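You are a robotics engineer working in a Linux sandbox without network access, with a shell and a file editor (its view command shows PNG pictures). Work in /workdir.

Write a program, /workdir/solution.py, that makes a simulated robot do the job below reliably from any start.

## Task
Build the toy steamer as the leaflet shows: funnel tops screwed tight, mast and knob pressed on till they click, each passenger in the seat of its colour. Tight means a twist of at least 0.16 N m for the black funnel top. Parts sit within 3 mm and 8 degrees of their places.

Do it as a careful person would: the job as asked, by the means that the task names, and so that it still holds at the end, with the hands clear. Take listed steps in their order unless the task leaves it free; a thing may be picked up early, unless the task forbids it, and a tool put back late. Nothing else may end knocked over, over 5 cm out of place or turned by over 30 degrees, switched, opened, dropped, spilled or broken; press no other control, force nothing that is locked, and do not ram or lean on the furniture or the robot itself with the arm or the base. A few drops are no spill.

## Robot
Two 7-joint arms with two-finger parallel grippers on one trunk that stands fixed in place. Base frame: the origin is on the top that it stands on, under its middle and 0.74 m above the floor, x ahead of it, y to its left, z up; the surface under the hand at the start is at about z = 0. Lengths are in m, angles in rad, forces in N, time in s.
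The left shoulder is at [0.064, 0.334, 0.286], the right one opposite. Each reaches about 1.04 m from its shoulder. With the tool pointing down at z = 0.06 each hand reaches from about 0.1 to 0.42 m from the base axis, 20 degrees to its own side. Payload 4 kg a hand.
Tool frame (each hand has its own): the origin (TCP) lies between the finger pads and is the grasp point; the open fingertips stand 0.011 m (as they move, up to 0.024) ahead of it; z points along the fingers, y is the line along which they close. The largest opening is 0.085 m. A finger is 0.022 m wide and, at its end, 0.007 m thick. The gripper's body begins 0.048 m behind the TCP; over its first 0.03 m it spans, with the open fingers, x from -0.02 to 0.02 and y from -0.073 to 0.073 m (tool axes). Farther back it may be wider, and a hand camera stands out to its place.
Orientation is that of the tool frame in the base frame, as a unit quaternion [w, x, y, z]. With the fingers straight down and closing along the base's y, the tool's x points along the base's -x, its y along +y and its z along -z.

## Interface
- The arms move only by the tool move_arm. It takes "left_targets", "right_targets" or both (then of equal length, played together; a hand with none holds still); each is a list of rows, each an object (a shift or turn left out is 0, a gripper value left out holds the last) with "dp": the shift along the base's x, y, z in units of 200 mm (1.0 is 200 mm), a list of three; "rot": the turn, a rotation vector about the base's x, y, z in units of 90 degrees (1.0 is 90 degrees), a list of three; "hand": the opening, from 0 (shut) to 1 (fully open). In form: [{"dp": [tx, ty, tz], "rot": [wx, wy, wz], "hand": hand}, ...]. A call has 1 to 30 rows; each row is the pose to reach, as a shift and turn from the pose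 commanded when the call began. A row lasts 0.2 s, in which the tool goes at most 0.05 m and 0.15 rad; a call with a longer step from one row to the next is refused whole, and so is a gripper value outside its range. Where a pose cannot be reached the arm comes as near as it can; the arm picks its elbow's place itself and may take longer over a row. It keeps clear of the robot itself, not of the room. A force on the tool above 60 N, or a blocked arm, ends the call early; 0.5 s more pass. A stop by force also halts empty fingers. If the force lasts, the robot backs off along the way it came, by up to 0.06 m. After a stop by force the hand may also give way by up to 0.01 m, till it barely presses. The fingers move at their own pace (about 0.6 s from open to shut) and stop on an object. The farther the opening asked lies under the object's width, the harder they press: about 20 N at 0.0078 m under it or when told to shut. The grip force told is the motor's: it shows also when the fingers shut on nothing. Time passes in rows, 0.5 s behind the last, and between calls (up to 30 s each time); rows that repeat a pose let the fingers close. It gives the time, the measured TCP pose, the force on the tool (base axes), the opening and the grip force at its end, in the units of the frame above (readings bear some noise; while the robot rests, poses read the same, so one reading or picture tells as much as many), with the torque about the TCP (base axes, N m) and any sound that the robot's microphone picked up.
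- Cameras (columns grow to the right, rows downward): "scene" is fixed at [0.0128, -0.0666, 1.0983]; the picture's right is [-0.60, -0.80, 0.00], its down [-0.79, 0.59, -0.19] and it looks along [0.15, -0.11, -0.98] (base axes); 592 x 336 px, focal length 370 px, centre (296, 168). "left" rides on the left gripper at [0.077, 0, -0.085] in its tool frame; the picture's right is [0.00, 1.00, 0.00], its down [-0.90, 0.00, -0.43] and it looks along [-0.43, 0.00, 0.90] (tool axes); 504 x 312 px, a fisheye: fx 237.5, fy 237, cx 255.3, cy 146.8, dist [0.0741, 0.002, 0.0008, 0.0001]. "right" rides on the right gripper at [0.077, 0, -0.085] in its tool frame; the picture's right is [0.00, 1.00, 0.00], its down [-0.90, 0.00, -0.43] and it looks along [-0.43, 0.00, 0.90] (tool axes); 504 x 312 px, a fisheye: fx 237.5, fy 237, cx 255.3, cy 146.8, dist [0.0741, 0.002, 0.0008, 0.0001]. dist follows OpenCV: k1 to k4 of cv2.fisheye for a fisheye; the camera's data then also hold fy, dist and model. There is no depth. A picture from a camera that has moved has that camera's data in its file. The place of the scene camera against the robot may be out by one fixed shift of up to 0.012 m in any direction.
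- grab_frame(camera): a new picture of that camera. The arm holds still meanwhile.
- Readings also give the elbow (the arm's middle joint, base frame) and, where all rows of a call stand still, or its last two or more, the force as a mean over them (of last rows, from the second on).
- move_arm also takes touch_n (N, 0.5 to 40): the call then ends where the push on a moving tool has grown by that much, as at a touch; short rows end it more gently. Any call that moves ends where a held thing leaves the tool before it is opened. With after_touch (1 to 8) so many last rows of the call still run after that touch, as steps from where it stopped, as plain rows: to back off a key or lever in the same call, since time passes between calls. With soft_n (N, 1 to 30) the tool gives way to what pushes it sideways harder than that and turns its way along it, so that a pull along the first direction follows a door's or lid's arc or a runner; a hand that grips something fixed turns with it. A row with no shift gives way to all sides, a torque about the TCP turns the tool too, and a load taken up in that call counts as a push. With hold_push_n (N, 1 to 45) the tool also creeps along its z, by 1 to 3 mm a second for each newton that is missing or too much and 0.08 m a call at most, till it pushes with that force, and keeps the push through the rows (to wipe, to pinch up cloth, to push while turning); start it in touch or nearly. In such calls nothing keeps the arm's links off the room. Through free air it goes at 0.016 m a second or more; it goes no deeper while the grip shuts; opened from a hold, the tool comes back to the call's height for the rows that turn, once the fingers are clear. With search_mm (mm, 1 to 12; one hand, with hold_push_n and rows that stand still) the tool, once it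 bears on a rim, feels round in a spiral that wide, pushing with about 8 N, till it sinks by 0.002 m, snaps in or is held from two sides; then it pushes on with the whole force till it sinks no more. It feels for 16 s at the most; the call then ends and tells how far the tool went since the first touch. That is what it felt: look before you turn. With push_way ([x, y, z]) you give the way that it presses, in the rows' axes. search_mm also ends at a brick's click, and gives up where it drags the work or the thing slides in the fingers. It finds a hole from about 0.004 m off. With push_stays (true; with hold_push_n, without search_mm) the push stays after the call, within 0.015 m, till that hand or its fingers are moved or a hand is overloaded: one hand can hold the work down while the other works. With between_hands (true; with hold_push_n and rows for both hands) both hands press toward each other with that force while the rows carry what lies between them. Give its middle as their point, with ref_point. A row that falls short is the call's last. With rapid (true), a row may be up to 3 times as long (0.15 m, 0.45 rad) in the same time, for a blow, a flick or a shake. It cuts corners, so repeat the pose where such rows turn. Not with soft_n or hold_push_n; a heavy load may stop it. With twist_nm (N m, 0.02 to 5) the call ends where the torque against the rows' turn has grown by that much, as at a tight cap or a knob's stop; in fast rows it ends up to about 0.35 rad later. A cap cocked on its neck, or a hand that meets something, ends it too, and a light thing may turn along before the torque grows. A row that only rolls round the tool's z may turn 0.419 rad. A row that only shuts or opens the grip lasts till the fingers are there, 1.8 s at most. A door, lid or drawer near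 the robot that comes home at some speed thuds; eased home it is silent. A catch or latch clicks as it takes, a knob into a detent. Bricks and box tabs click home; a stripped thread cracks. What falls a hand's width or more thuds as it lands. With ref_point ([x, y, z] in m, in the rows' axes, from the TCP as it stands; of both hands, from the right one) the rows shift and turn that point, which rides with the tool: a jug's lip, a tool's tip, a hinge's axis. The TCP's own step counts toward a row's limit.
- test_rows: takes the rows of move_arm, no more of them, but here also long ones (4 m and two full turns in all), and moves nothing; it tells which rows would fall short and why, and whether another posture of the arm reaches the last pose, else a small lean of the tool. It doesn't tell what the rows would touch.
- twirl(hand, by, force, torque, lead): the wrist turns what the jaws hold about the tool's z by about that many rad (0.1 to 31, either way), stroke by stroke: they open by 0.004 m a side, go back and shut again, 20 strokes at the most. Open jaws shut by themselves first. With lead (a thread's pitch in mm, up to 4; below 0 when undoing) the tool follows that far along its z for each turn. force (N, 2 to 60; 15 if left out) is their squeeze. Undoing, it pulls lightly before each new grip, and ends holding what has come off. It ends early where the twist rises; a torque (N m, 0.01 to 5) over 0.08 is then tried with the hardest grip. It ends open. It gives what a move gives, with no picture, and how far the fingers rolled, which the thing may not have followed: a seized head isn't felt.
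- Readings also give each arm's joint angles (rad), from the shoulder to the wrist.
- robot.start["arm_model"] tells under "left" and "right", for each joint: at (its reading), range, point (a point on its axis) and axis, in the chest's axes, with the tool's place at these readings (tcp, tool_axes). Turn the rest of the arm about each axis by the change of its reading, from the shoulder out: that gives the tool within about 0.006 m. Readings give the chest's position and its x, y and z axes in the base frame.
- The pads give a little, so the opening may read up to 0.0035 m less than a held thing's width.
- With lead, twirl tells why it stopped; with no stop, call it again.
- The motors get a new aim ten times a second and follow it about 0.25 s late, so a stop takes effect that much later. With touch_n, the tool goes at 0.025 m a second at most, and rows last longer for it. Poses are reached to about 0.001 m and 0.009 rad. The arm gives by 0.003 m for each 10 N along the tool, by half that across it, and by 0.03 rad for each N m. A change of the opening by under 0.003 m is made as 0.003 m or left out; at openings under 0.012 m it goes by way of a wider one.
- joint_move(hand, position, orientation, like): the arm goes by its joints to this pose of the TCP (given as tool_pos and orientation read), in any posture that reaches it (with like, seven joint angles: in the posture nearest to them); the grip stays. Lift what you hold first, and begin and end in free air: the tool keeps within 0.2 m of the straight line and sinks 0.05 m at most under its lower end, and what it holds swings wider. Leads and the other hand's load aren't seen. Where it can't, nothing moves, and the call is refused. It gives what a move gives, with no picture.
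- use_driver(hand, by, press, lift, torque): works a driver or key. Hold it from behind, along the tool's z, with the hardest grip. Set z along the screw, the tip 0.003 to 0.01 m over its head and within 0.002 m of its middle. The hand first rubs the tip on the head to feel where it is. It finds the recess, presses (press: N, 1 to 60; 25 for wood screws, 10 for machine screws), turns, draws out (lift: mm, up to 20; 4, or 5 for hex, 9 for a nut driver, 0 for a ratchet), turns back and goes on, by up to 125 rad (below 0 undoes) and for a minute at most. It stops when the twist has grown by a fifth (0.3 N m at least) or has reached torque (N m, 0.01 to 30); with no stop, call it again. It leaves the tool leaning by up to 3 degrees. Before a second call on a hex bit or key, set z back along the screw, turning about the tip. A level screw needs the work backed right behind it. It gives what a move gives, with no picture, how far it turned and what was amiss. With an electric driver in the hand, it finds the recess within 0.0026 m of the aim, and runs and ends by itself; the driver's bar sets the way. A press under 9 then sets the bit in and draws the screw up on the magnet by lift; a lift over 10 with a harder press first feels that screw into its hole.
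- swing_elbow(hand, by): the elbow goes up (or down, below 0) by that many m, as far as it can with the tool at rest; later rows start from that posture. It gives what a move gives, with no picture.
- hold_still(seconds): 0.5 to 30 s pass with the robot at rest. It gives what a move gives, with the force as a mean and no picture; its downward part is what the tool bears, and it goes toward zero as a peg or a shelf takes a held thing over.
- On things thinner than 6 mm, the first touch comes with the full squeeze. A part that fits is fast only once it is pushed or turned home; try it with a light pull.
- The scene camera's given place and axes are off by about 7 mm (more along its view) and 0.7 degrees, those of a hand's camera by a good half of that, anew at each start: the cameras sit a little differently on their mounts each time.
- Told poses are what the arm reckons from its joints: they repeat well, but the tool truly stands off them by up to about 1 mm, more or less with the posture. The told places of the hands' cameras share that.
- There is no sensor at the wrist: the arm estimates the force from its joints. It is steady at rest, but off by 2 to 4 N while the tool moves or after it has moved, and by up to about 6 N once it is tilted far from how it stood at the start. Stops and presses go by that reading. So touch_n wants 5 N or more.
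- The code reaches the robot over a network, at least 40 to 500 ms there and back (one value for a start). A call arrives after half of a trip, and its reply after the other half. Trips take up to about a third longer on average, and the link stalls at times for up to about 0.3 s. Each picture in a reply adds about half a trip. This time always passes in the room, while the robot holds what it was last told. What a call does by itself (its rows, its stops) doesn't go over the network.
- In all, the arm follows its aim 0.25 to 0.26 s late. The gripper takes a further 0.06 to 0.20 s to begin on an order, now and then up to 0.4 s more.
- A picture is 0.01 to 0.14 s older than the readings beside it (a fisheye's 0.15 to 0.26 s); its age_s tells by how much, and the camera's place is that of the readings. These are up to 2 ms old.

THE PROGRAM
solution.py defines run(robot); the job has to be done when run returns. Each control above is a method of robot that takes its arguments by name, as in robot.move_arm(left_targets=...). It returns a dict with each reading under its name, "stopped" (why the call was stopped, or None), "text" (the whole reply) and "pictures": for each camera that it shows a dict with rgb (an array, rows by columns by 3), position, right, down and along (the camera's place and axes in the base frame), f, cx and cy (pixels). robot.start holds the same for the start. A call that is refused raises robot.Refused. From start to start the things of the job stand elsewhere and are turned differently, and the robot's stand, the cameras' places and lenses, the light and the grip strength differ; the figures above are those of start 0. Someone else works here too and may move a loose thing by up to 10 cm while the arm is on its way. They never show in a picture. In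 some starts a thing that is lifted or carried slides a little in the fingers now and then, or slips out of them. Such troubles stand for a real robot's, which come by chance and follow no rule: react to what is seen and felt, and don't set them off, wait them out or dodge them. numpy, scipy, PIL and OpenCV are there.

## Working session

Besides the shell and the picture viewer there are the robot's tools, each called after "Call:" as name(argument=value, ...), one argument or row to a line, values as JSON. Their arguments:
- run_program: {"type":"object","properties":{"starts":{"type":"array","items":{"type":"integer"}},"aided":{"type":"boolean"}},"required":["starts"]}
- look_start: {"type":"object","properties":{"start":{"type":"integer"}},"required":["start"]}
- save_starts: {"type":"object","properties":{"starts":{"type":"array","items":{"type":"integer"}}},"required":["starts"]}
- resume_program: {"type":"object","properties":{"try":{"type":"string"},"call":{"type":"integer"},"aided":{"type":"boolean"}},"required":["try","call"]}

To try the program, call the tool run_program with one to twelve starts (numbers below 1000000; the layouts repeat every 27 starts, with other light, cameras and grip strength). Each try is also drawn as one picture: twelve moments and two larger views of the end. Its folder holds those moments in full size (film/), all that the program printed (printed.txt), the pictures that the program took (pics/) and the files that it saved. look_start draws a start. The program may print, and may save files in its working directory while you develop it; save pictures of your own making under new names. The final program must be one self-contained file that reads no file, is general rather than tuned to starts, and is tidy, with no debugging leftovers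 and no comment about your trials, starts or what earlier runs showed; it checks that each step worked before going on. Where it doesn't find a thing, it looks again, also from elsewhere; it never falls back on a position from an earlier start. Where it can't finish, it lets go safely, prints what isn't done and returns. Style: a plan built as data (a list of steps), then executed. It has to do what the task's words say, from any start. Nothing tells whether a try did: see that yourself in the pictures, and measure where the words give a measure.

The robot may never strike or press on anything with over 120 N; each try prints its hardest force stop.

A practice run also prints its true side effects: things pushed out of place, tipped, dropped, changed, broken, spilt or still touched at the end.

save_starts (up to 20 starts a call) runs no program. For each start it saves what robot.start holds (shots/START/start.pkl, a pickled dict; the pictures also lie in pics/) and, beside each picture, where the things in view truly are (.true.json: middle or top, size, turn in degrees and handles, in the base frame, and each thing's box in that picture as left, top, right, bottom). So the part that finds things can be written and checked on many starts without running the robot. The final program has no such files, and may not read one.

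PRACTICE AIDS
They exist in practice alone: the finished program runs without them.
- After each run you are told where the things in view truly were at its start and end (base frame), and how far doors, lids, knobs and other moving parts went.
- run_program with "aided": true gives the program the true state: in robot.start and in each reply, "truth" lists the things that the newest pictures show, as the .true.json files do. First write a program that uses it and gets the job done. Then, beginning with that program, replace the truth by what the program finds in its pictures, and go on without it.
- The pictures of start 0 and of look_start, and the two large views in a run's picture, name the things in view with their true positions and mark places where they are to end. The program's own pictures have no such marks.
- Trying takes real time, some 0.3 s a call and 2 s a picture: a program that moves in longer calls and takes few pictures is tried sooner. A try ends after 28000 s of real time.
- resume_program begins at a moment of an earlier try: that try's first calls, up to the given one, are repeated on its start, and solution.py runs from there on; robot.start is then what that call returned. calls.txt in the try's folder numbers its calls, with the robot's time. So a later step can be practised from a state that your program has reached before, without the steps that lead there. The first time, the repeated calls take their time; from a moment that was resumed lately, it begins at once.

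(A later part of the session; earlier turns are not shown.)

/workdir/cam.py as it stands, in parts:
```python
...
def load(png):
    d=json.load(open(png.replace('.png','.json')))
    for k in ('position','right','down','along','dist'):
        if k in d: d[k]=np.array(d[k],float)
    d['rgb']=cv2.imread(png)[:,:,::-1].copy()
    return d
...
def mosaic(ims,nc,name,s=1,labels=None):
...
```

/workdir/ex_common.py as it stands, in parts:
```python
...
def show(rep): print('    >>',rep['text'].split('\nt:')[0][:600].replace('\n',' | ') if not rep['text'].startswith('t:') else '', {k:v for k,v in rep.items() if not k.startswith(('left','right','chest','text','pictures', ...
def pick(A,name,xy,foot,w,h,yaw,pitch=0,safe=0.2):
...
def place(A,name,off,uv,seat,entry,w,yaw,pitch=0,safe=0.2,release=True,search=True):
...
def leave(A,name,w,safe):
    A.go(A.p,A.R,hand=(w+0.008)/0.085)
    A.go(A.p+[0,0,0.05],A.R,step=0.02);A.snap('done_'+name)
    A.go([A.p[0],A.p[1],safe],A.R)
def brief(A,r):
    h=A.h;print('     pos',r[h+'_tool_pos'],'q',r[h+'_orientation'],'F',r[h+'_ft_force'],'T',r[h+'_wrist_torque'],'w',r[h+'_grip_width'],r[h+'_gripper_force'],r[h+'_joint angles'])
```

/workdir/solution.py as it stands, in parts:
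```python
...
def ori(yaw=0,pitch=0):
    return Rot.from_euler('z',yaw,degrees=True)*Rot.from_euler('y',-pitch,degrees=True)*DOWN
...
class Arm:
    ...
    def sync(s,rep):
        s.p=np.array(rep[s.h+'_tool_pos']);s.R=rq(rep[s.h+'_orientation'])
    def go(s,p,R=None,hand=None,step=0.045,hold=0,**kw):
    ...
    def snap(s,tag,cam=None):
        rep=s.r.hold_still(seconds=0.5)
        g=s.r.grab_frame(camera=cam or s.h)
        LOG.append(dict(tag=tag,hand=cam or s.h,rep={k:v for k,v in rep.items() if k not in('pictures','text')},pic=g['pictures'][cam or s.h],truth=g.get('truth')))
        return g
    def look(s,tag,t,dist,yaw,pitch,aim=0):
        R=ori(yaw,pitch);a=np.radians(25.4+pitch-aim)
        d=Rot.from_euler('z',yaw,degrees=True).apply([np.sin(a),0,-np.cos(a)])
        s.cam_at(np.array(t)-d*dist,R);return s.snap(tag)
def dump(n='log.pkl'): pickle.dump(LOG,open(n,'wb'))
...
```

View /workdir/v/a.png

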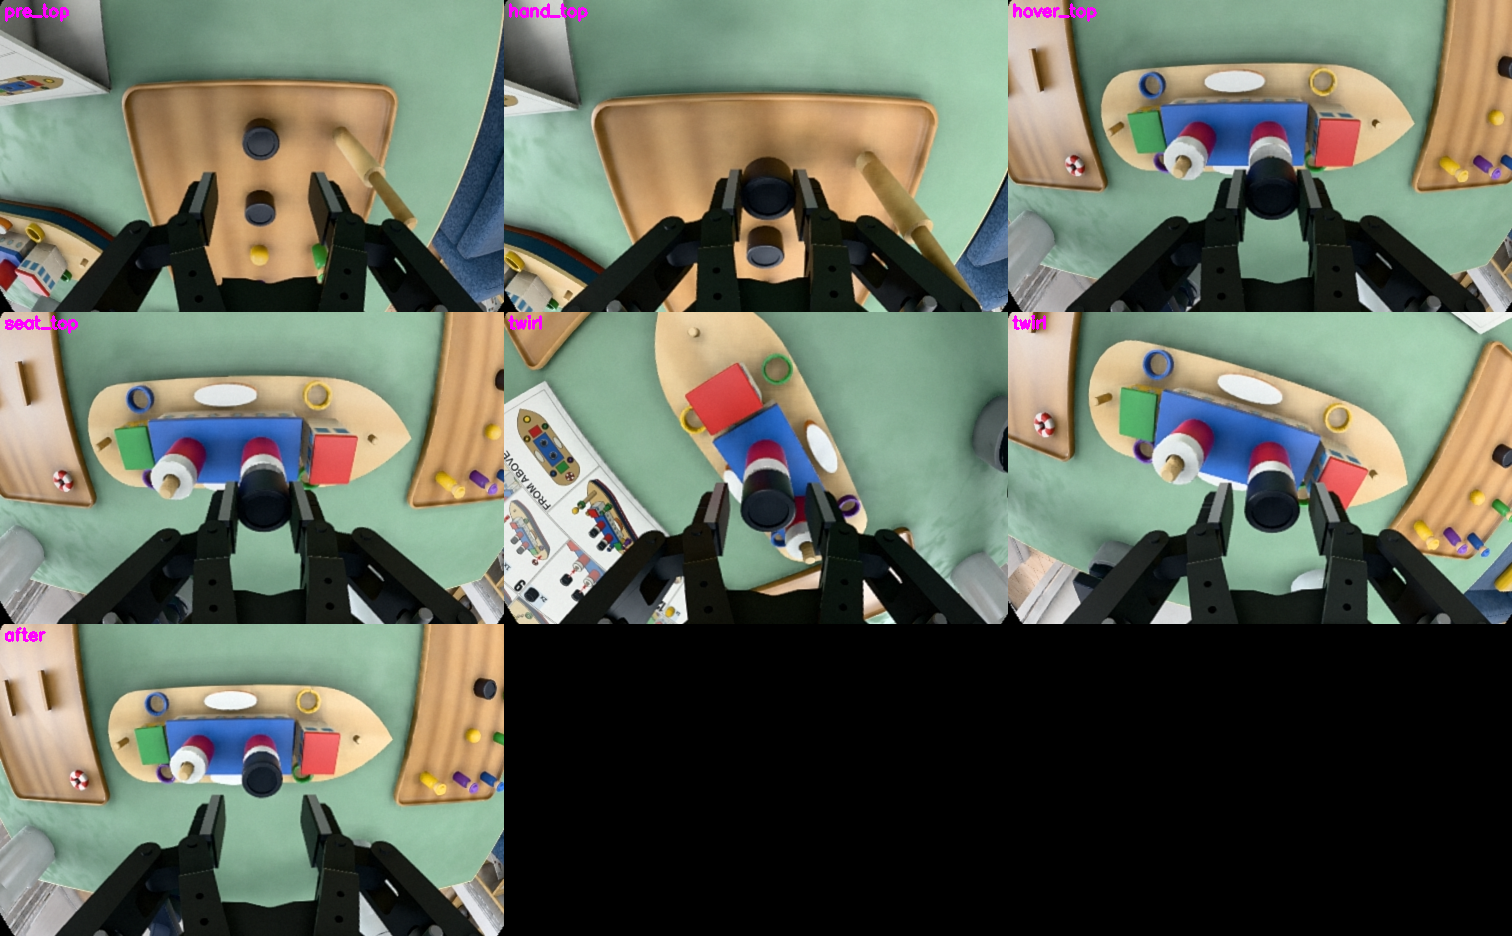

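```bash
cd /workdir
(head -n 39 runs/006_start25/solution.py; cat ex_common.py; cat <<'EOF'
def hullyaw(g): return [(t.get('middle'),t.get('turn',t.get('turned'))) for t in g['truth'] if 'hull' in t['name']]
def run(robot):
    L=Arm(robot,'left');R=Arm(robot,'right')
    try:
        p=[0.2973,-0.1626,0.1522]
        R.go(p,ori(180),step=0.01)
        r=R.go(p,ori(180),hand=0.0);brief(R,r)
        r=robot.hold_still(seconds=1);brief(R,r)
        for a in (0.3,0.6,1,1.5,2,3,4,6,8,10,8,6):
            r=R.go(p,ori(180-a),hold=2);print(a,r['right_wrist_torque'],{k:v for k,v in r.items() if 'sound' in k or 'heard' in k})
        g=R.snap('x');print([t for t in g['truth'] if 'hull' in t['name']])
        for tq in (0.25,0.35,0.5,0.8):
            r=robot.twirl(hand='right',by=3,force=15,torque=tq,lead=3);show(r);brief(R,r);R.sync(r)
            g=R.snap('twirl');print(tq,[t for t in g['truth'] if 'hull' in t['name']])
    finally:
        dump()
EOF
) > solution.py
```

```text
(no output)
```

Call:
resume_program(
  try="008_start25",
  call=271,
  aided=true,
)

```text
start 25: the program ran to its end; ended at 594 s after 29 calls; force stops 0; side effects: none; picture: runs/009_start25/film.png
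truly, at the start (base frame, m): toy steamer hull middle [0.3, -0.15, 0.069], turned -90.0 degrees; orange lifeboat middle [0.292, 0.207, 0.013], turned -90.0 degrees; orange lifeboat middle [0.292, 0.124, 0.013], turned -90.0 degrees; white saloon block middle [0.455, 0.195, 0.02], turned -90.0 degrees; blue upper deck middle [0.37, 0.195, 0.017], turned -90.0 degrees; tall wheelhouse middle [0.452, -0.423, 0.032], turned -90.0 degrees; low yellow cabin middle [0.292, 0.277, 0.019], turned -90.0 degrees; red funnel middle [0.225, 0.267, 0.022], turned -90.0 degrees; white funnel band middle [0.378, -0.423, 0.011], turned -90.0 degrees; red funnel middle [0.225, 0.195, 0.022], turned -90.0 degrees; white funnel band middle [0.304, -0.423, 0.011], turned -90.0 degrees; green lookout basket middle [0.378, -0.567, 0.013], turned -90.0 degrees; green peg passenger middle [0.304, -0.567, 0.03], turned -90.0 degrees; yellow peg passenger middle [0.23, -0.423, 0.03], turned -90.0 degrees; purple peg passenger middle [0.23, -0.495, 0.03], turned -90.0 degrees; blue peg passenger middle [0.23, -0.567, 0.03], turned -90.0 degrees
truly, at the end (base frame, m): toy steamer hull middle [0.297, -0.151, 0.069], turned -90.0 degrees; orange lifeboat middle [0.254, -0.133, 0.048], turned -90.0 degrees; orange lifeboat middle [0.341, -0.133, 0.048], turned -90.0 degrees; white saloon block middle [0.297, -0.132, 0.055], turned -90.0 degrees; blue upper deck middle [0.297, -0.133, 0.074], turned -90.0 degrees; tall wheelhouse middle [0.297, -0.219, 0.067], turned -91.0 degrees; low yellow cabin middle [0.297, -0.047, 0.054], turned -87.0 degrees; red funnel middle [0.297, -0.103, 0.095], turned -90.0 degrees; white funnel band middle [0.297, -0.163, 0.118], turned -94.0 degrees; red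 funnel middle [0.297, -0.163, 0.095], turned -115.0 degrees; white funnel band middle [0.298, -0.103, 0.118], turned -67.0 degrees; green lookout basket middle [0.378, -0.567, 0.013], turned -90.0 degrees; green peg passenger middle [0.304, -0.567, 0.03], turned -90.0 degrees; yellow peg passenger middle [0.23, -0.423, 0.03], turned -90.0 degrees; purple peg passenger middle [0.23, -0.495, 0.03], turned -90.0 degrees; blue peg passenger middle [0.23, -0.567, 0.03], turned -90.0 degrees
 {}
right go [ 0.2973 -0.1626  0.1522] err [-0.4  0.  -0.8] 0.49 F [2.8, 0.4, 1.0] w 0.0299 None [ 0.43  0.21 -0.21  2.22  0.06  0.71 -0.81]
8 [-0.26, 0.48, 0.31] {}
right go [ 0.2973 -0.1626  0.1522] err [-0.3  0.  -0.8] 0.35 F [2.4, 1.3, 1.0] w 0.0299 None [ 0.44  0.21 -0.2   2.22  0.06  0.71 -0.84]
10 [-0.24, 0.44, 0.43] {}
right go [ 0.2973 -0.1626  0.1522] err [-0.2  0.  -0.8] 0.18 F [2.6, 1.1, 1.1] w 0.0299 None [ 0.43  0.21 -0.21  2.22  0.06  0.72 -0.82]
8 [-0.3, 0.49, -0.01] {}
right go [ 0.2973 -0.1626  0.1522] err [-0.2  0.  -0.8] 0.19 F [2.2, 1.4, 0.3] w 0.0299 None [ 0.43  0.21 -0.21  2.22  0.07  0.72 -0.79]
6 [-0.21, 0.52, 0.18] {}
[{'name': 'toy steamer hull', 'centre': [0.297, -0.151, 0.069], 'size': [0.35, 0.115, 0.138], 'yaw': -90.0, 'tilt': 0, 'foot_top_z': [0.0, 0.138]}]
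    >>  {'stopped': 'the twist at the wrist rose to the torque asked for', 't': 518.7, 'fingers rolled': 0.297, 'strokes': 2}
     pos [0.2965, -0.1623, 0.1513] q [0.001, 0.976, -0.216, -0.003] F [2.4, -0.1, 0.9] T [-0.1, 0.38, 0.06] w 0.0452 0.0 [0.482, 0.209, -0.148, 2.217, 0.042, 0.723, -1.094]
0.25 [{'name': 'toy steamer hull', 'centre': [0.297, -0.151, 0.069], 'size': [0.35, 0.115, 0.138], 'yaw': -90.0, 'tilt': 0, 'foot_top_z': [0.0, 0.138]}]
    >>  {'stopped': 'the twist at the wrist rose to the torque asked for', 't': 545.1, 'fingers rolled': 1.937, 'strokes': 4}
     pos [0.2965, -0.1628, 0.1508] q [0.0, 0.991, 0.131, -0.005] F [0.3, -0.7, 0.2] T [-0.07, 0.21, 0.23] w 0.0439 0.0 [0.38, 0.22, -0.264, 2.211, 0.079, 0.728, -0.433]
0.35 [{'name': 'toy steamer hull', 'centre': [0.297, -0.151, 0.069], 'size': [0.35, 0.115, 0.138], 'yaw': -90.0, 'tilt': 0, 'foot_top_z': [0.0, 0.138]}]
    >>  {'stopped': None, 't': 574.1, 'fingers rolled': 3.002, 'strokes': 4}
     pos [0.2965, -0.1622, 0.1503] q [-0.001, 0.951, -0.308, -0.005] F [2.5, -0.3, 0.1] T [-0.25, 0.39, 0.09] w 0.0445 0.0 [0.532, 0.209, -0.082, 2.22, 0.012, 0.719, -1.25]
0.5 [{'name': 'toy steamer hull', 'centre': [0.297, -0.151, 0.069], 'size': [0.35, 0.115, 0.138], 'yaw': -90.0, 'tilt': 0, 'foot_top_z': [0.0, 0.138]}]
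    >>  {'stopped': None, 't': 592.9, 'fingers rolled': 3.002, 'strokes': 3}
     pos [0.2973, -0.1629, 0.1505] q [0.003, 0.724, -0.69, -0.005] F [0.8, -0.9, 0.3] T [0.0, 0.13, 0.3] w 0.0435 0.0 [0.675, 0.206, 0.087, 2.222, -0.04, 0.723, -2.08]
0.8 [{'name': 'toy steamer hull', 'centre': [0.297, -0.151, 0.069], 'size': [0.35, 0.115, 0.138], 'yaw': -90.0, 'tilt': 0, 'foot_top_z': [0.0, 0.138]}]
```

```bash
cd /workdir; cut -c1-330 runs/009_start25/printed.txt | grep -v "^right go"
```

```text
     pos [0.2971, -0.1626, 0.1515] q [0.0, 1.0, 0.001, 0.0] F [2.0, 0.4, 1.5] T [-0.02, 0.44, 0.32] w 0.0299 23.9 [0.41, 0.213, -0.234, 2.218, 0.073, 0.719, -0.691]
     pos [0.2971, -0.1625, 0.1515] q [0.001, 1.0, 0.002, -0.001] F [2.0, 0.5, 2.0] T [-0.25, 0.43, 0.35] w 0.0299 23.5 [0.412, 0.213, -0.232, 2.217, 0.075, 0.721, -0.693]
0.3 [-0.2, 0.46, 0.33] {}
0.6 [-0.11, 0.48, 0.63] {}
1 [-0.13, 0.49, 0.68] {}
1.5 [-0.08, 0.39, 0.39] {}
2 [-0.1, 0.44, 0.6] {}
3 [-0.32, 0.51, 0.55] {}
4 [-0.28, 0.49, 0.53] {}
6 [-0.14, 0.55, 0.52] {}
8 [-0.26, 0.48, 0.31] {}
10 [-0.24, 0.44, 0.43] {}
8 [-0.3, 0.49, -0.01] {}
6 [-0.21, 0.52, 0.18] {}
[{'name': 'toy steamer hull', 'centre': [0.297, -0.151, 0.069], 'size': [0.35, 0.115, 0.138], 'yaw': -90.0, 'tilt': 0, 'foot_top_z': [0.0, 0.138]}]
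    >>  {'stopped': 'the twist at the wrist rose to the torque asked for', 't': 518.7, 'fingers rolled': 0.297, 'strokes': 2}
     pos [0.2965, -0.1623, 0.1513] q [0.001, 0.976, -0.216, -0.003] F [2.4, -0.1, 0.9] T [-0.1, 0.38, 0.06] w 0.0452 0.0 [0.482, 0.209, -0.148, 2.217, 0.042, 0.723, -1.094]
0.25 [{'name': 'toy steamer hull', 'centre': [0.297, -0.151, 0.069], 'size': [0.35, 0.115, 0.138], 'yaw': -90.0, 'tilt': 0, 'foot_top_z': [0.0, 0.138]}]
    >>  {'stopped': 'the twist at the wrist rose to the torque asked for', 't': 545.1, 'fingers rolled': 1.937, 'strokes': 4}
     pos [0.2965, -0.1628, 0.1508] q [0.0, 0.991, 0.131, -0.005] F [0.3, -0.7, 0.2] T [-0.07, 0.21, 0.23] w 0.0439 0.0 [0.38, 0.22, -0.264, 2.211, 0.079, 0.728, -0.433]
0.35 [{'name': 'toy steamer hull', 'centre': [0.297, -0.151, 0.069], 'size': [0.35, 0.115, 0.138], 'yaw': -90.0, 'tilt': 0, 'foot_top_z': [0.0, 0.138]}]
    >>  {'stopped': None, 't': 574.1, 'fingers rolled': 3.002, 'strokes': 4}
     pos [0.2965, -0.1622, 0.1503] q [-0.001, 0.951, -0.308, -0.005] F [2.5, -0.3, 0.1] T [-0.25, 0.39, 0.09] w 0.0445 0.0 [0.532, 0.209, -0.082, 2.22, 0.012, 0.719, -1.25]
0.5 [{'name': 'toy steamer hull', 'centre': [0.297, -0.151, 0.069], 'size': [0.35, 0.115, 0.138], 'yaw': -90.0, 'tilt': 0, 'foot_top_z': [0.0, 0.138]}]
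    >>  {'stopped': None, 't': 592.9, 'fingers rolled': 3.002, 'strokes': 3}
     pos [0.2973, -0.1629, 0.1505] q [0.003, 0.724, -0.69, -0.005] F [0.8, -0.9, 0.3] T [0.0, 0.13, 0.3] w 0.0435 0.0 [0.675, 0.206, 0.087, 2.222, -0.04, 0.723, -2.08]
0.8 [{'name': 'toy steamer hull', 'centre': [0.297, -0.151, 0.069], 'size': [0.35, 0.115, 0.138], 'yaw': -90.0, 'tilt': 0, 'foot_top_z': [0.0, 0.138]}]
```

```bash
cd /workdir
(head -n 39 runs/006_start25/solution.py; cat ex_common.py; cat <<'EOF'
def press(A,t,n=8):
    r=A.r.hold_still(seconds=0.5);print('   mean',r[A.h+'_mean force'])
    for k in range(n):
        r=A.go(A.p-[0,0,0.0015],A.R,hold=3);show(r);print('   k',k,round((r[A.h+'_tool_pos'][2]-t[2])*1000,1),r.get(A.h+'_mean force'))
        if r[A.h+'_ft_force'][2]>35: break
def run(robot):
    L=Arm(robot,'left');R=Arm(robot,'right')
    try:
        o=pick(R,'top',(0.378,-0.495),0.005,0.03,0.006,180,safe=0.21);t=place(R,'top',o,(-48,0),0.124,0.138,0.03,180,release=False,search=False,safe=0.21)
        r=robot.twirl(hand='right',by=24,force=15,torque=0.28,lead=3);show(r);brief(R,r);R.sync(r);print('   depth',(R.p-t)*1000)
        R.go(R.p+[0,0,0.05],R.R);R.go(R.p,ori(180));R.snap('after')
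        R.go([0.35,-0.45,0.25],ori(180))
        L.go(L.p,ori(270))
        o=pick(L,'buoy',(0.225,0.123),0.005,0.034,0.002,270);place(L,'buoy',o,(-150,0),0.040,0.062,0.034,270)
        L.go([0.35,0.2,0.25],ori(180))
        R.go([0.4,-0.5,0.25],ori(90))
        o=pick(R,'mast',(0.452,-0.567),0.005,0.016,0.045,90,safe=0.25);t=place(R,'mast',o,(125,0),0.040,0.05,0.016,90,release=False,search=False,safe=0.25)
        press(R,t);R.snap('pressed');leave(R,'mast',0.016,0.25)
        o=pick(R,'basket',(0.378,-0.567),0.005,0.027,0.003,90,safe=0.23);t=place(R,'basket',o,(125,0),0.112,0.157,0.027,90,safe=0.23)
        o=pick(R,'knob',(0.304,-0.495),0.005,0.021,0.004,90,safe=0.23);t=place(R,'knob',o,(125,0),0.147,0.157,0.021,90,release=False,search=False,safe=0.23)
        press(R,t);R.snap('pressed');leave(R,'knob',0.021,0.25)
    finally:
        dump()
EOF
) > solution.py
```

```text
(no output)
```

Call:
resume_program(
  try="008_start25",
  call=271,
  aided=true,
)

```text
start 25: the program ran to its end; ended at 717 s after 141 calls; force stops 0; side effects: none; picture: runs/010_start25/film.png
truly, at the start (base frame, m): toy steamer hull middle [0.3, -0.15, 0.069], turned -90.0 degrees; orange lifeboat middle [0.292, 0.207, 0.013], turned -90.0 degrees; orange lifeboat middle [0.292, 0.124, 0.013], turned -90.0 degrees; white saloon block middle [0.455, 0.195, 0.02], turned -90.0 degrees; blue upper deck middle [0.37, 0.195, 0.017], turned -90.0 degrees; tall wheelhouse middle [0.452, -0.423, 0.032], turned -90.0 degrees; low yellow cabin middle [0.292, 0.277, 0.019], turned -90.0 degrees; red funnel middle [0.225, 0.267, 0.022], turned -90.0 degrees; white funnel band middle [0.378, -0.423, 0.011], turned -90.0 degrees; red funnel middle [0.225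, 0.195, 0.022], turned -90.0 degrees; white funnel band middle [0.304, -0.423, 0.011], turned -90.0 degrees; green lookout basket middle [0.378, -0.567, 0.013], turned -90.0 degrees; green peg passenger middle [0.304, -0.567, 0.03], turned -90.0 degrees; yellow peg passenger middle [0.23, -0.423, 0.03], turned -90.0 degrees; purple peg passenger middle [0.23, -0.495, 0.03], turned -90.0 degrees; blue peg passenger middle [0.23, -0.567, 0.03], turned -90.0 degrees
truly, at the end (base frame, m): toy steamer hull middle [0.297, -0.151, 0.069], turned -90.0 degrees; orange lifeboat middle [0.254, -0.133, 0.048], turned -90.0 degrees; orange lifeboat middle [0.341, -0.132, 0.048], turned -90.0 degrees; white saloon block middle [0.297, -0.132, 0.055], turned -90.0 degrees; blue upper deck middle [0.297, -0.132, 0.074], turned -90.0 degrees; tall wheelhouse middle [0.297, -0.218, 0.067], turned -91.0 degrees; low yellow cabin middle [0.297, -0.047, 0.054], turned -87.0 degrees; red funnel middle [0.297, -0.103, 0.095], turned -90.0 degrees; white funnel band middle [0.297, -0.163, 0.118], turned -91.0 degrees; red funnel middle [0.297, -0.162, 0.095], turned -113.0 degrees; white funnel band middle [0.298, -0.102, 0.118], turned -67.0 degrees; green lookout basket middle [0.298, -0.275, 0.12], turned -90.0 degrees; green peg passenger middle [0.304, -0.567, 0.03], turned -90.0 degrees; yellow peg passenger middle [0.23, -0.423, 0.03], turned -90.0 degrees; purple peg passenger middle [0.23, -0.495, 0.03], turned -90.0 degrees; blue peg passenger middle [0.23, -0.567, 0.03], turned -90.0 degrees
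 2.7 [0.5, 1.83, 2.5]
right go [ 0.2975 -0.2754  0.1755] err [0.2 0.2 2.9] 0.11 F [-0.6, 1.4, 7.7] w 0.0207 None [ 0.52  0.04  0.31  2.31 -0.01  0.8  -1.77]
    >>  {'stopped': None, 't': 702.3}
   k 1 2.6 [-0.54, 1.43, 7.88]
right go [ 0.2975 -0.2754  0.174 ] err [ 0.2 -0.1  4.3] 0.16 F [-0.6, 2.6, 10.2] w 0.0207 None [ 0.52  0.03  0.31  2.31 -0.02  0.8  -1.77]
    t: 703.8
left_tool_pos: [0.3494, 0.1996, 0.2503]
left_orientation: [-0.003, 1.0, 0.0, 0.002]
left_ft_force: [-1.2, 1.0, -0.1]
left_mean force: [-1.25, 1.0, -0.12]
left_wrist_torque: [-0.34, -0.22, -0.2]
left_grip_width: 0.0422
left_gripper_force: 0.1
left_joint angles: [0.52, 0.089, 0.105, 1.962, -0
    >>  {'stopped': None, 't': 703.8}
   k 2 2.5 [-0.63, 2.65, 10.27]
right go [ 0.2977 -0.2755  0.1768] err [ 0.2 -0.6  0.2] 0.0 F [-1.3, 2.8, 11.9] w 0.0207 None [ 0.52  0.04  0.31  2.31 -0.02  0.8  -1.76]
    >>  {'stopped': None, 't': 705.2}
   k 3 1.2 [-1.36, 2.62, 11.95]
right go [ 0.2977 -0.2755  0.1753] err [ 0.3 -0.4 -0.1] 0.11 F [-1.8, 1.5, 12.3] w 0.0207 None [ 0.52  0.04  0.31  2.31 -0.02  0.79 -1.76]
    >>  {'stopped': None, 't': 706.5}
   k 4 -0.6 [-1.77, 1.44, 12.48]
right go [ 0.2977 -0.2755  0.1738] err [ 0.2 -0.5 -0.4] 0.0 F [-1.4, 2.2, 12.3] w 0.0207 None [ 0.52  0.04  0.31  2.32 -0.02  0.78 -1.76]
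    >>  {'stopped': None, 't': 707.9}
   k 5 -2.4 [-1.56, 2.2, 12.38]
right go [ 0.2977 -0.2755  0.1723] err [ 0.3 -0.1  0.4] 0.11 F [-1.7, 1.3, 12.1] w 0.0207 None [ 0.52  0.05  0.31  2.32 -0.02  0.78 -1.76]
    >>  {'stopped': None, 't': 709.2}
   k 6 -3.1 [-1.8, 1.34, 12.22]
right go [ 0.2977 -0.2755  0.1708] err [ 0.2 -0.6 -0.1] 0.0 F [-0.8, 2.0, 10.7] w 0.0207 None [ 0.51  0.05  0.31  2.32 -0.02  0.77 -1.75]
    >>  {'stopped': None, 't': 710.6}
   k 7 -5.1 [-0.93, 2.04, 11.47]
right go [ 0.2977 -0.2755  0.1708] err [-0.8 -0.1 -0.4] 0.11 F [1.7, 0.6, 0.1] w 0.0296 None [ 0.52  0.05  0.31  2.33 -0.02  0.77 -1.76]
right go [ 0.2977 -0.2755  0.2208] err [-1.2 -0.1 -4. ] 0.14 F [1.6, 0.5, 0.9] w 0.0296 None [ 0.52 -0.05  0.29  2.23  0.02  0.96 -1.81]
    t: 715.0
left_tool_pos: [0.3494, 0.1996, 0.2502]
left_orientation: [-0.003, 1.0, 0.0, 0.001]
left_ft_force: [-1.2, 0.9, -0.2]
left_wrist_torque: [-0.34, -0.22, -0.21]
left_grip_width: 0.0422
left_gripper_force: 0.0
left_joint angles: [0.52, 0.089, 0.105, 1.962, -0.003, 1.091, -0.415]
left_elbow: [0.
right go [ 0.2965 -0.2756  0.25  ] err [ 0.   0.3 -0.8] 0.08 F [1.8, 0.1, 0.2] w 0.0296 None [ 0.52 -0.1   0.28  2.15  0.03  1.08 -1.84]
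```

```bash
cd /workdir; cut -c1-300 runs/010_start25/printed.txt | grep -E "^ +(>>|k |depth|grip|mean|after|pos)" | grep -v "'stopped': None, 't': [0-9.]*}$"; python -c "
import pickle
from cam import *
L=pickle.load(open('runs/010_start25/log.pkl','rb'))
L=[l for l in L if 'top' not in l['tag'] and l['tag']!='after' and not l['tag'].startswith('hand')]
mosaic([l['pic']['rgb'][20:280,110:400] for l in L],6,'v/a.png',labels=[l['tag'] for l in L])"
```

```text
   grip top 0.0299 23.7
    >>  {'stopped': "stopped in row 4 (right hand): the force on the tool changed by as much as was asked; the commanded pose now lies on the row's line, as far along as the tool got", 't': 508.0, 'stopped in row 4 (right hand)': "the force on the tool changed by as much as was asked; the commanded 
   depth left top 8.2
    >>  {'stopped': None, 't': 571.3, 'fingers rolled': 14.661, 'strokes': 6}
     pos [0.2969, -0.1026, 0.1556] q [-0.002, -0.498, 0.867, 0.003] F [1.9, -0.6, 2.3] T [0.0, 0.25, 0.3] w 0.0452 0.1 [0.953, 0.267, 0.243, 2.115, -0.101, 0.771, -2.745]
   depth [-0.1        -0.1         1.38003557]
   grip buoy 0.0326 23.9
    >>  {'stopped': "stopped in row 8 (left hand): the force on the tool changed by as much as was asked; the commanded pose now lies on the row's line, as far along as the tool got", 't': 602.4, 'stopped in row 8 (left hand)': "the force on the tool changed by as much as was asked; the commanded po
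   depth left buoy 0.5
   grip mast 0.016 20.2
    >>  {'stopped': "stopped in row 5 (right hand): the force on the tool changed by as much as was asked; the commanded pose now lies on the row's line, as far along as the tool got", 't': 633.8, 'heard': 'snap', 'stopped in row 5 (right hand)': "the force on the tool changed by as much as was aske
   depth left mast -0.0
   mean [0.48, -1.67, -0.88]
   k 0 -0.0 [0.13, -2.81, 2.18]
   k 1 -0.0 [-0.92, -3.15, 8.29]
   k 2 -0.0 [-1.53, -3.17, 11.35]
   k 3 -0.0 [-2.55, -3.19, 17.36]
   k 4 -0.1 [-3.13, -3.13, 20.26]
   k 5 -0.2 [-4.19, -3.29, 26.24]
   k 6 -0.3 [-4.06, -0.83, 28.62]
   k 7 -0.4 [-3.62, -1.85, 34.0]
   grip basket 0.0269 20.5
    >>  {'stopped': "stopped in row 13 (right hand): the force on the tool changed by as much as was asked; the commanded pose now lies on the row's line, as far along as the tool got", 't': 673.0, 'stopped in row 13 (right hand)': "the force on the tool changed by as much as was asked; the commande
   depth left basket -0.6
   grip knob 0.0207 23.3
    >>  {'stopped': "stopped in row 5 (right hand): the force on the tool changed by as much as was asked; the commanded pose now lies on the row's line, as far along as the tool got", 't': 697.4, 'heard': 'snap', 'stopped in row 5 (right hand)': "the force on the tool changed by as much as was aske
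   depth left knob 2.7
   mean [0.79, 2.33, -0.25]
   k 0 2.7 [0.5, 1.83, 2.5]
   k 1 2.6 [-0.54, 1.43, 7.88]
   k 2 2.5 [-0.63, 2.65, 10.27]
   k 3 1.2 [-1.36, 2.62, 11.95]
   k 4 -0.6 [-1.77, 1.44, 12.48]
   k 5 -2.4 [-1.56, 2.2, 12.38]
   k 6 -3.1 [-1.8, 1.34, 12.22]
   k 7 -5.1 [-0.93, 2.04, 11.47]
```

View /workdir/v/a.png

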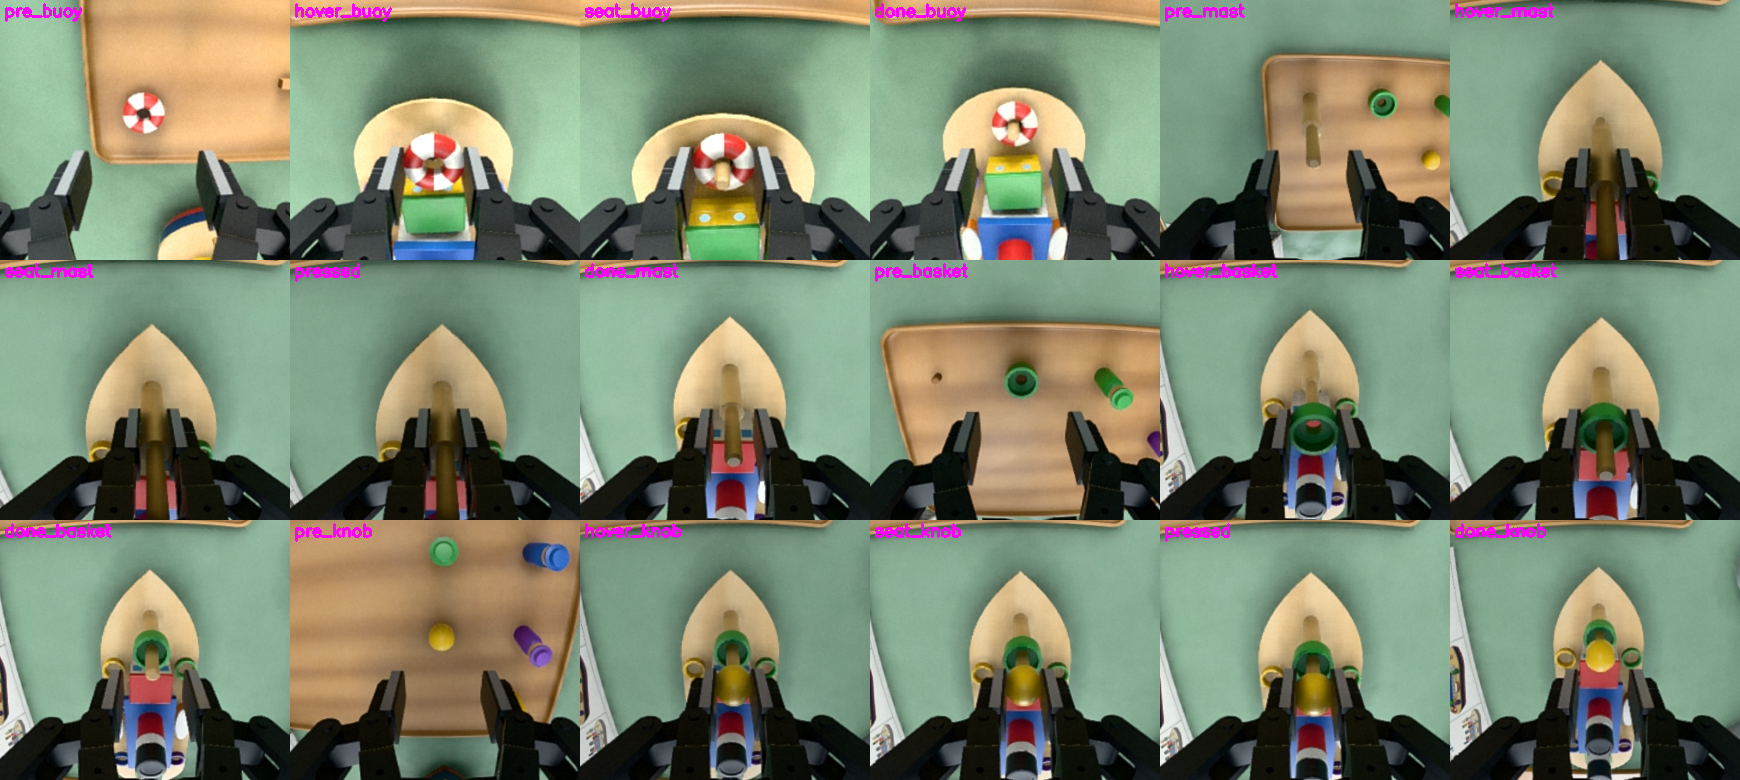

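```bash
cd /workdir
tail -1 runs/010_start25/calls.txt
(head -n 39 runs/006_start25/solution.py; cat ex_common.py; cat <<'EOF'
def run(robot):
    L=Arm(robot,'left');R=Arm(robot,'right')
    try:
        R.go([0.33,-0.45,0.25],ori(180))
        o=pick(R,'blue',(0.23,-0.567),0.005,0.018,0.014,180,safe=0.24);R.go([0.36,-0.4,0.24]);R.go([0.36,-0.05,0.24]);place(R,'blue',o,(-101,42),0.040,0.047,0.018,180,safe=0.24)
        R.go([0.36,-0.45,0.24])
        o=pick(R,'yellow',(0.23,-0.423),0.005,0.018,0.014,180,20,safe=0.24);R.go([0.36,-0.4,0.24]);place(R,'yellow',o,(63,42),0.040,0.047,0.018,180,20,safe=0.24)
        R.go([0.36,-0.45,0.26],ori(180))
        for yaw,pitch,t,d in ((180,0,[0.297,-0.15,0.06],0.28),(90,0,[0.297,-0.15,0.06],0.3),(90,25,[0.297,-0.22,0.1],0.25),(180,30,[0.297,-0.15,0.08],0.26),(270,0,[0.297,-0.15,0.06],0.3),(270,25,[0.297,-0.1,0.08],0.28)):
            if yaw==270: R.go([0.36,-0.15,0.27],ori(180))
            R.look('final',t,d,yaw,pitch)
    finally:
        dump()
EOF
) > solution.py
```

```text
412 716.9 s move_arm
```

Call:
resume_program(
  try="010_start25",
  call=412,
  aided=true,
)

```text
start 25: the program ran to its end; ended at 808 s after 72 calls; force stops 0; side effects: none; picture: runs/011_start25/film.png
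truly, at the start (base frame, m): toy steamer hull middle [0.3, -0.15, 0.069], turned -90.0 degrees; orange lifeboat middle [0.292, 0.207, 0.013], turned -90.0 degrees; orange lifeboat middle [0.292, 0.124, 0.013], turned -90.0 degrees; white saloon block middle [0.455, 0.195, 0.02], turned -90.0 degrees; blue upper deck middle [0.37, 0.195, 0.017], turned -90.0 degrees; tall wheelhouse middle [0.452, -0.423, 0.032], turned -90.0 degrees; low yellow cabin middle [0.292, 0.277, 0.019], turned -90.0 degrees; red funnel middle [0.225, 0.267, 0.022], turned -90.0 degrees; white funnel band middle [0.378, -0.423, 0.011], turned -90.0 degrees; red funnel middle [0.225, 0.195, 0.022], turned -90.0 degrees; white funnel band middle [0.304, -0.423, 0.011], turned -90.0 degrees; green lookout basket middle [0.378, -0.567, 0.013], turned -90.0 degrees; green peg passenger middle [0.304, -0.567, 0.03], turned -90.0 degrees; yellow peg passenger middle [0.23, -0.423, 0.03], turned -90.0 degrees; purple peg passenger middle [0.23, -0.495, 0.03], turned -90.0 degrees; blue peg passenger middle [0.23, -0.567, 0.03], turned -90.0 degrees
truly, at the end (base frame, m): toy steamer hull middle [0.297, -0.151, 0.069], turned -90.0 degrees; orange lifeboat middle [0.254, -0.133, 0.048], turned -90.0 degrees; orange lifeboat middle [0.341, -0.133, 0.048], turned -90.0 degrees; white saloon block middle [0.297, -0.132, 0.055], turned -90.0 degrees; blue upper deck middle [0.297, -0.133, 0.074], turned -90.0 degrees; tall wheelhouse middle [0.297, -0.218, 0.067], turned -91.0 degrees; low yellow cabin middle [0.297, -0.047, 0.054], turned -87.0 degrees; red funnel middle [0.297, -0.103, 0.095], turned -90.0 degrees; white funnel band middle [0.297, -0.163, 0.118], turned -91.0 degrees; red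 funnel middle [0.297, -0.163, 0.095], turned -113.0 degrees; white funnel band middle [0.298, -0.103, 0.118], turned -67.0 degrees; green lookout basket middle [0.298, -0.276, 0.12], turned -90.0 degrees; green peg passenger middle [0.304, -0.567, 0.03], turned -90.0 degrees; yellow peg passenger middle [0.339, -0.214, 0.065], turned -90.0 degrees; purple peg passenger middle [0.23, -0.495, 0.03], turned -90.0 degrees; blue peg passenger middle [0.34, -0.049, 0.065], turned -90.0 degrees
eft_wrist_torque: [-0.33, -0.17, -0.19]
left_grip_width: 0.0422
left_gripper_force: 0.0
left_joint angles: [0.52, 0.089, 0.105, 1.962, -0.003, 1.091, -0.415]
left_elbow: [0.09
    >>  {'stopped': "stopped in row 4 (right hand): the force on the tool changed by as much as was asked; the commanded pose now lies on the row's line, as far along as the tool got", 't': 772.9, 'stopped in row 4 (right hand)': "the force on the tool changed by as much as was asked; the commanded pose now lies on the row's line, as far along as the tool got"}
   depth left yellow 0.3
right go [ 0.348  -0.2135  0.0778] err [-0.3  0.1 -0.1] 0.13 F [1.4, -0.1, 2.0] w 0.0258 None [ 0.65  0.65  0.53  1.97 -0.44  1.    0.15]
right go [ 0.348  -0.2135  0.1278] err [-0.7  0.1  0.1] 0.25 F [0.7, 0.0, 0.9] w 0.0258 None [ 0.68  0.55  0.56  1.93 -0.36  1.13  0.08]
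right go [ 0.348  -0.2135  0.24  ] err [-0.5  0.  -0.2] 0.27 F [1.5, -1.1, 0.8] w 0.0258 None [ 0.74  0.36  0.62  1.77 -0.25  1.44 -0.04]
right go [ 0.36 -0.45  0.26] err [-1.4 -1.6 -0.6] 0.62 F [2.0, 1.2, -0.5] w 0.0258 None [ 0.34  0.09  0.81  1.95 -0.08  1.12  0.51]
right go [ 0.3401 -0.15    0.2279] err [-0.5 -1.5 -0.6] 0.43 F [1.2, 0.6, 0.7] w 0.0258 None [ 0.93  0.15  0.42  1.99 -0.07  1.01 -0.48]
right go [ 0.297  -0.2017  0.246 ] err [-0.5 -0.9 -0.4] 0.47 F [2.1, 0.8, 0.8] w 0.0258 None [ 0.96 -0.03  0.46  2.1   0.02  1.07 -2.09]
right go [ 0.297  -0.3069  0.2149] err [-0.5 -0.7 -0.1] 0.44 F [1.3, 0.0, 1.4] w 0.0258 None [ 1.38 -0.34  1.58  2.27 -0.11  0.96 -1.32]
right go [ 0.4018 -0.15    0.1925] err [-1.  -0.3 -0.3] 0.49 F [1.4, -2.2, 1.7] w 0.0258 None [ 2.87 -0.97  1.94  1.47  0.48  1.64 -0.96]
right go [ 0.36 -0.15  0.27] err [-0.1 -0.3 -0.1] 0.38 F [1.7, -0.3, 0.3] w 0.0258 None [ 2.56 -0.46  1.64  1.86  0.48  1.28 -1.06]
right go [ 0.297  -0.0983  0.246 ] err [-0.8 -0.5 -0.5] 0.61 F [2.5, 0.2, 1.6] w 0.0258 None [ 2.83 -0.79  1.33  1.97  0.77  1.45 -0.13]
right go [ 0.36 -0.15  0.27] err [-0.7 -0.4  0.1] 0.26 F [2.1, 0.3, 1.8] w 0.0258 None [ 2.57 -0.45  1.65  1.86  0.47  1.28 -1.06]
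right go [0.297 0.01  0.214] err [ 36.5 -93.   32. ] 54.07 F [1.6, -0.5, 1.1] w 0.0258 None [ 3.06 -0.78  1.65  1.7   0.71  1.61 -0.88]
    t: 806.4
left_tool_pos: [0.3495, 0.1999, 0.25]
left_orientation: [-0.002, 1.0, 0.001, 0.002]
left_ft_force: [-0.9, 0.9, -0.7]
left_wrist_torque: [-0.34, -0.17, -0.18]
left_grip_width: 0.0422
left_gripper_force: 0.1
left_joint angles: [0.52, 0.089, 0.103, 1.962, -0.003, 1.091, -0.415]
left_elbow: [0.
```

```bash
cd /workdir; cut -c1-200 runs/011_start25/printed.txt | grep -E "^ +(k |depth|grip|mean|after|pos)|Error|Refused"; python -c "
import pickle
from cam import *
L=pickle.load(open('runs/011_start25/log.pkl','rb'))
L=[l for l in L if not l['tag'].startswith(('pre','seat','hand'))]
mosaic([l['pic']['rgb'][0:280,60:450] for l in L],4,'v/a.png',labels=[l['tag'] for l in L])"
```

```text
   grip blue 0.018 17.3
   depth left blue 0.4
   grip yellow 0.018 16.5
   depth left yellow 0.3
```

View /workdir/v/a.png

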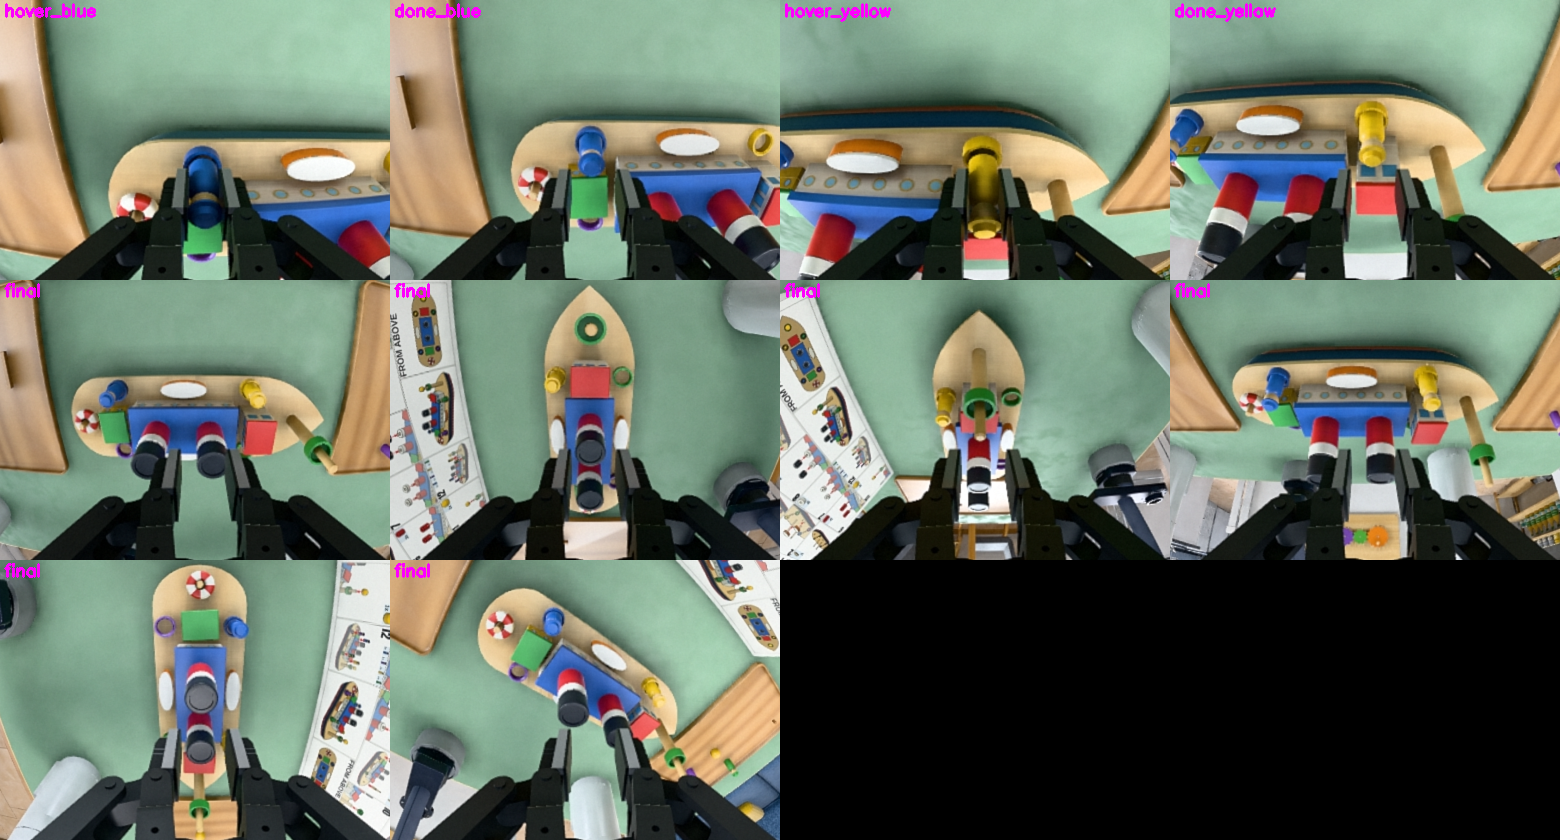

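```bash
cd /workdir; ls runs/011_start25/film runs/010_start25/film | head -40; sed -n '408,418p' runs/011_start25/calls.txt; python -c "
import pickle,glob,cv2
from cam import *
A=pickle.load(open('runs/010_start25/log.pkl','rb'));B=pickle.load(open('runs/011_start25/log.pkl','rb'))
ims=[A[-1]['pic']['rgb'],B[0]['pic']['rgb'],B[4]['pic']['rgb'],B[5]['pic']['rgb']]
for r in ('010','011'):
    f=sorted(glob.glob(f'runs/{r}_start25/film/*'));print(f[-3:])
    ims.append(cv2.imread(f'runs/{r}_start25/film.png')[600:,:640,::-1])
mosaic(ims,3,'v/a.png',labels=['010 last','011 first',B[4]['tag'],B[5]['tag'],'010 end','011 end'])"
```

```text
runs/010_start25/film:
00_487s.png
01_571s.png
02_571s.png
03_602s.png
04_602s.png
05_635s.png
06_635s.png
07_668s.png
08_668s.png
09_704s.png
10_704s.png
11_717s.png

runs/011_start25/film:
00_487s.png
01_571s.png
02_571s.png
03_602s.png
04_634s.png
05_668s.png
06_668s.png
07_705s.png
08_743s.png
09_784s.png
10_784s.png
11_808s.png
408 712.3 s move_arm
409 714.2 s move_arm
410 715.2 s hold_still
411 715.3 s grab_frame
412 716.1 s move_arm
413 719.0 s move_arm
414 721.1 s move_arm
415 722.3 s move_arm
416 723.4 s hold_still
417 723.4 s grab_frame
418 725.1 s move_arm
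['runs/010_start25/film/09_704s.png', 'runs/010_start25/film/10_704s.png', 'runs/010_start25/film/11_717s.png']
['runs/011_start25/film/09_784s.png', 'runs/011_start25/film/10_784s.png', 'runs/011_start25/film/11_808s.png']
```

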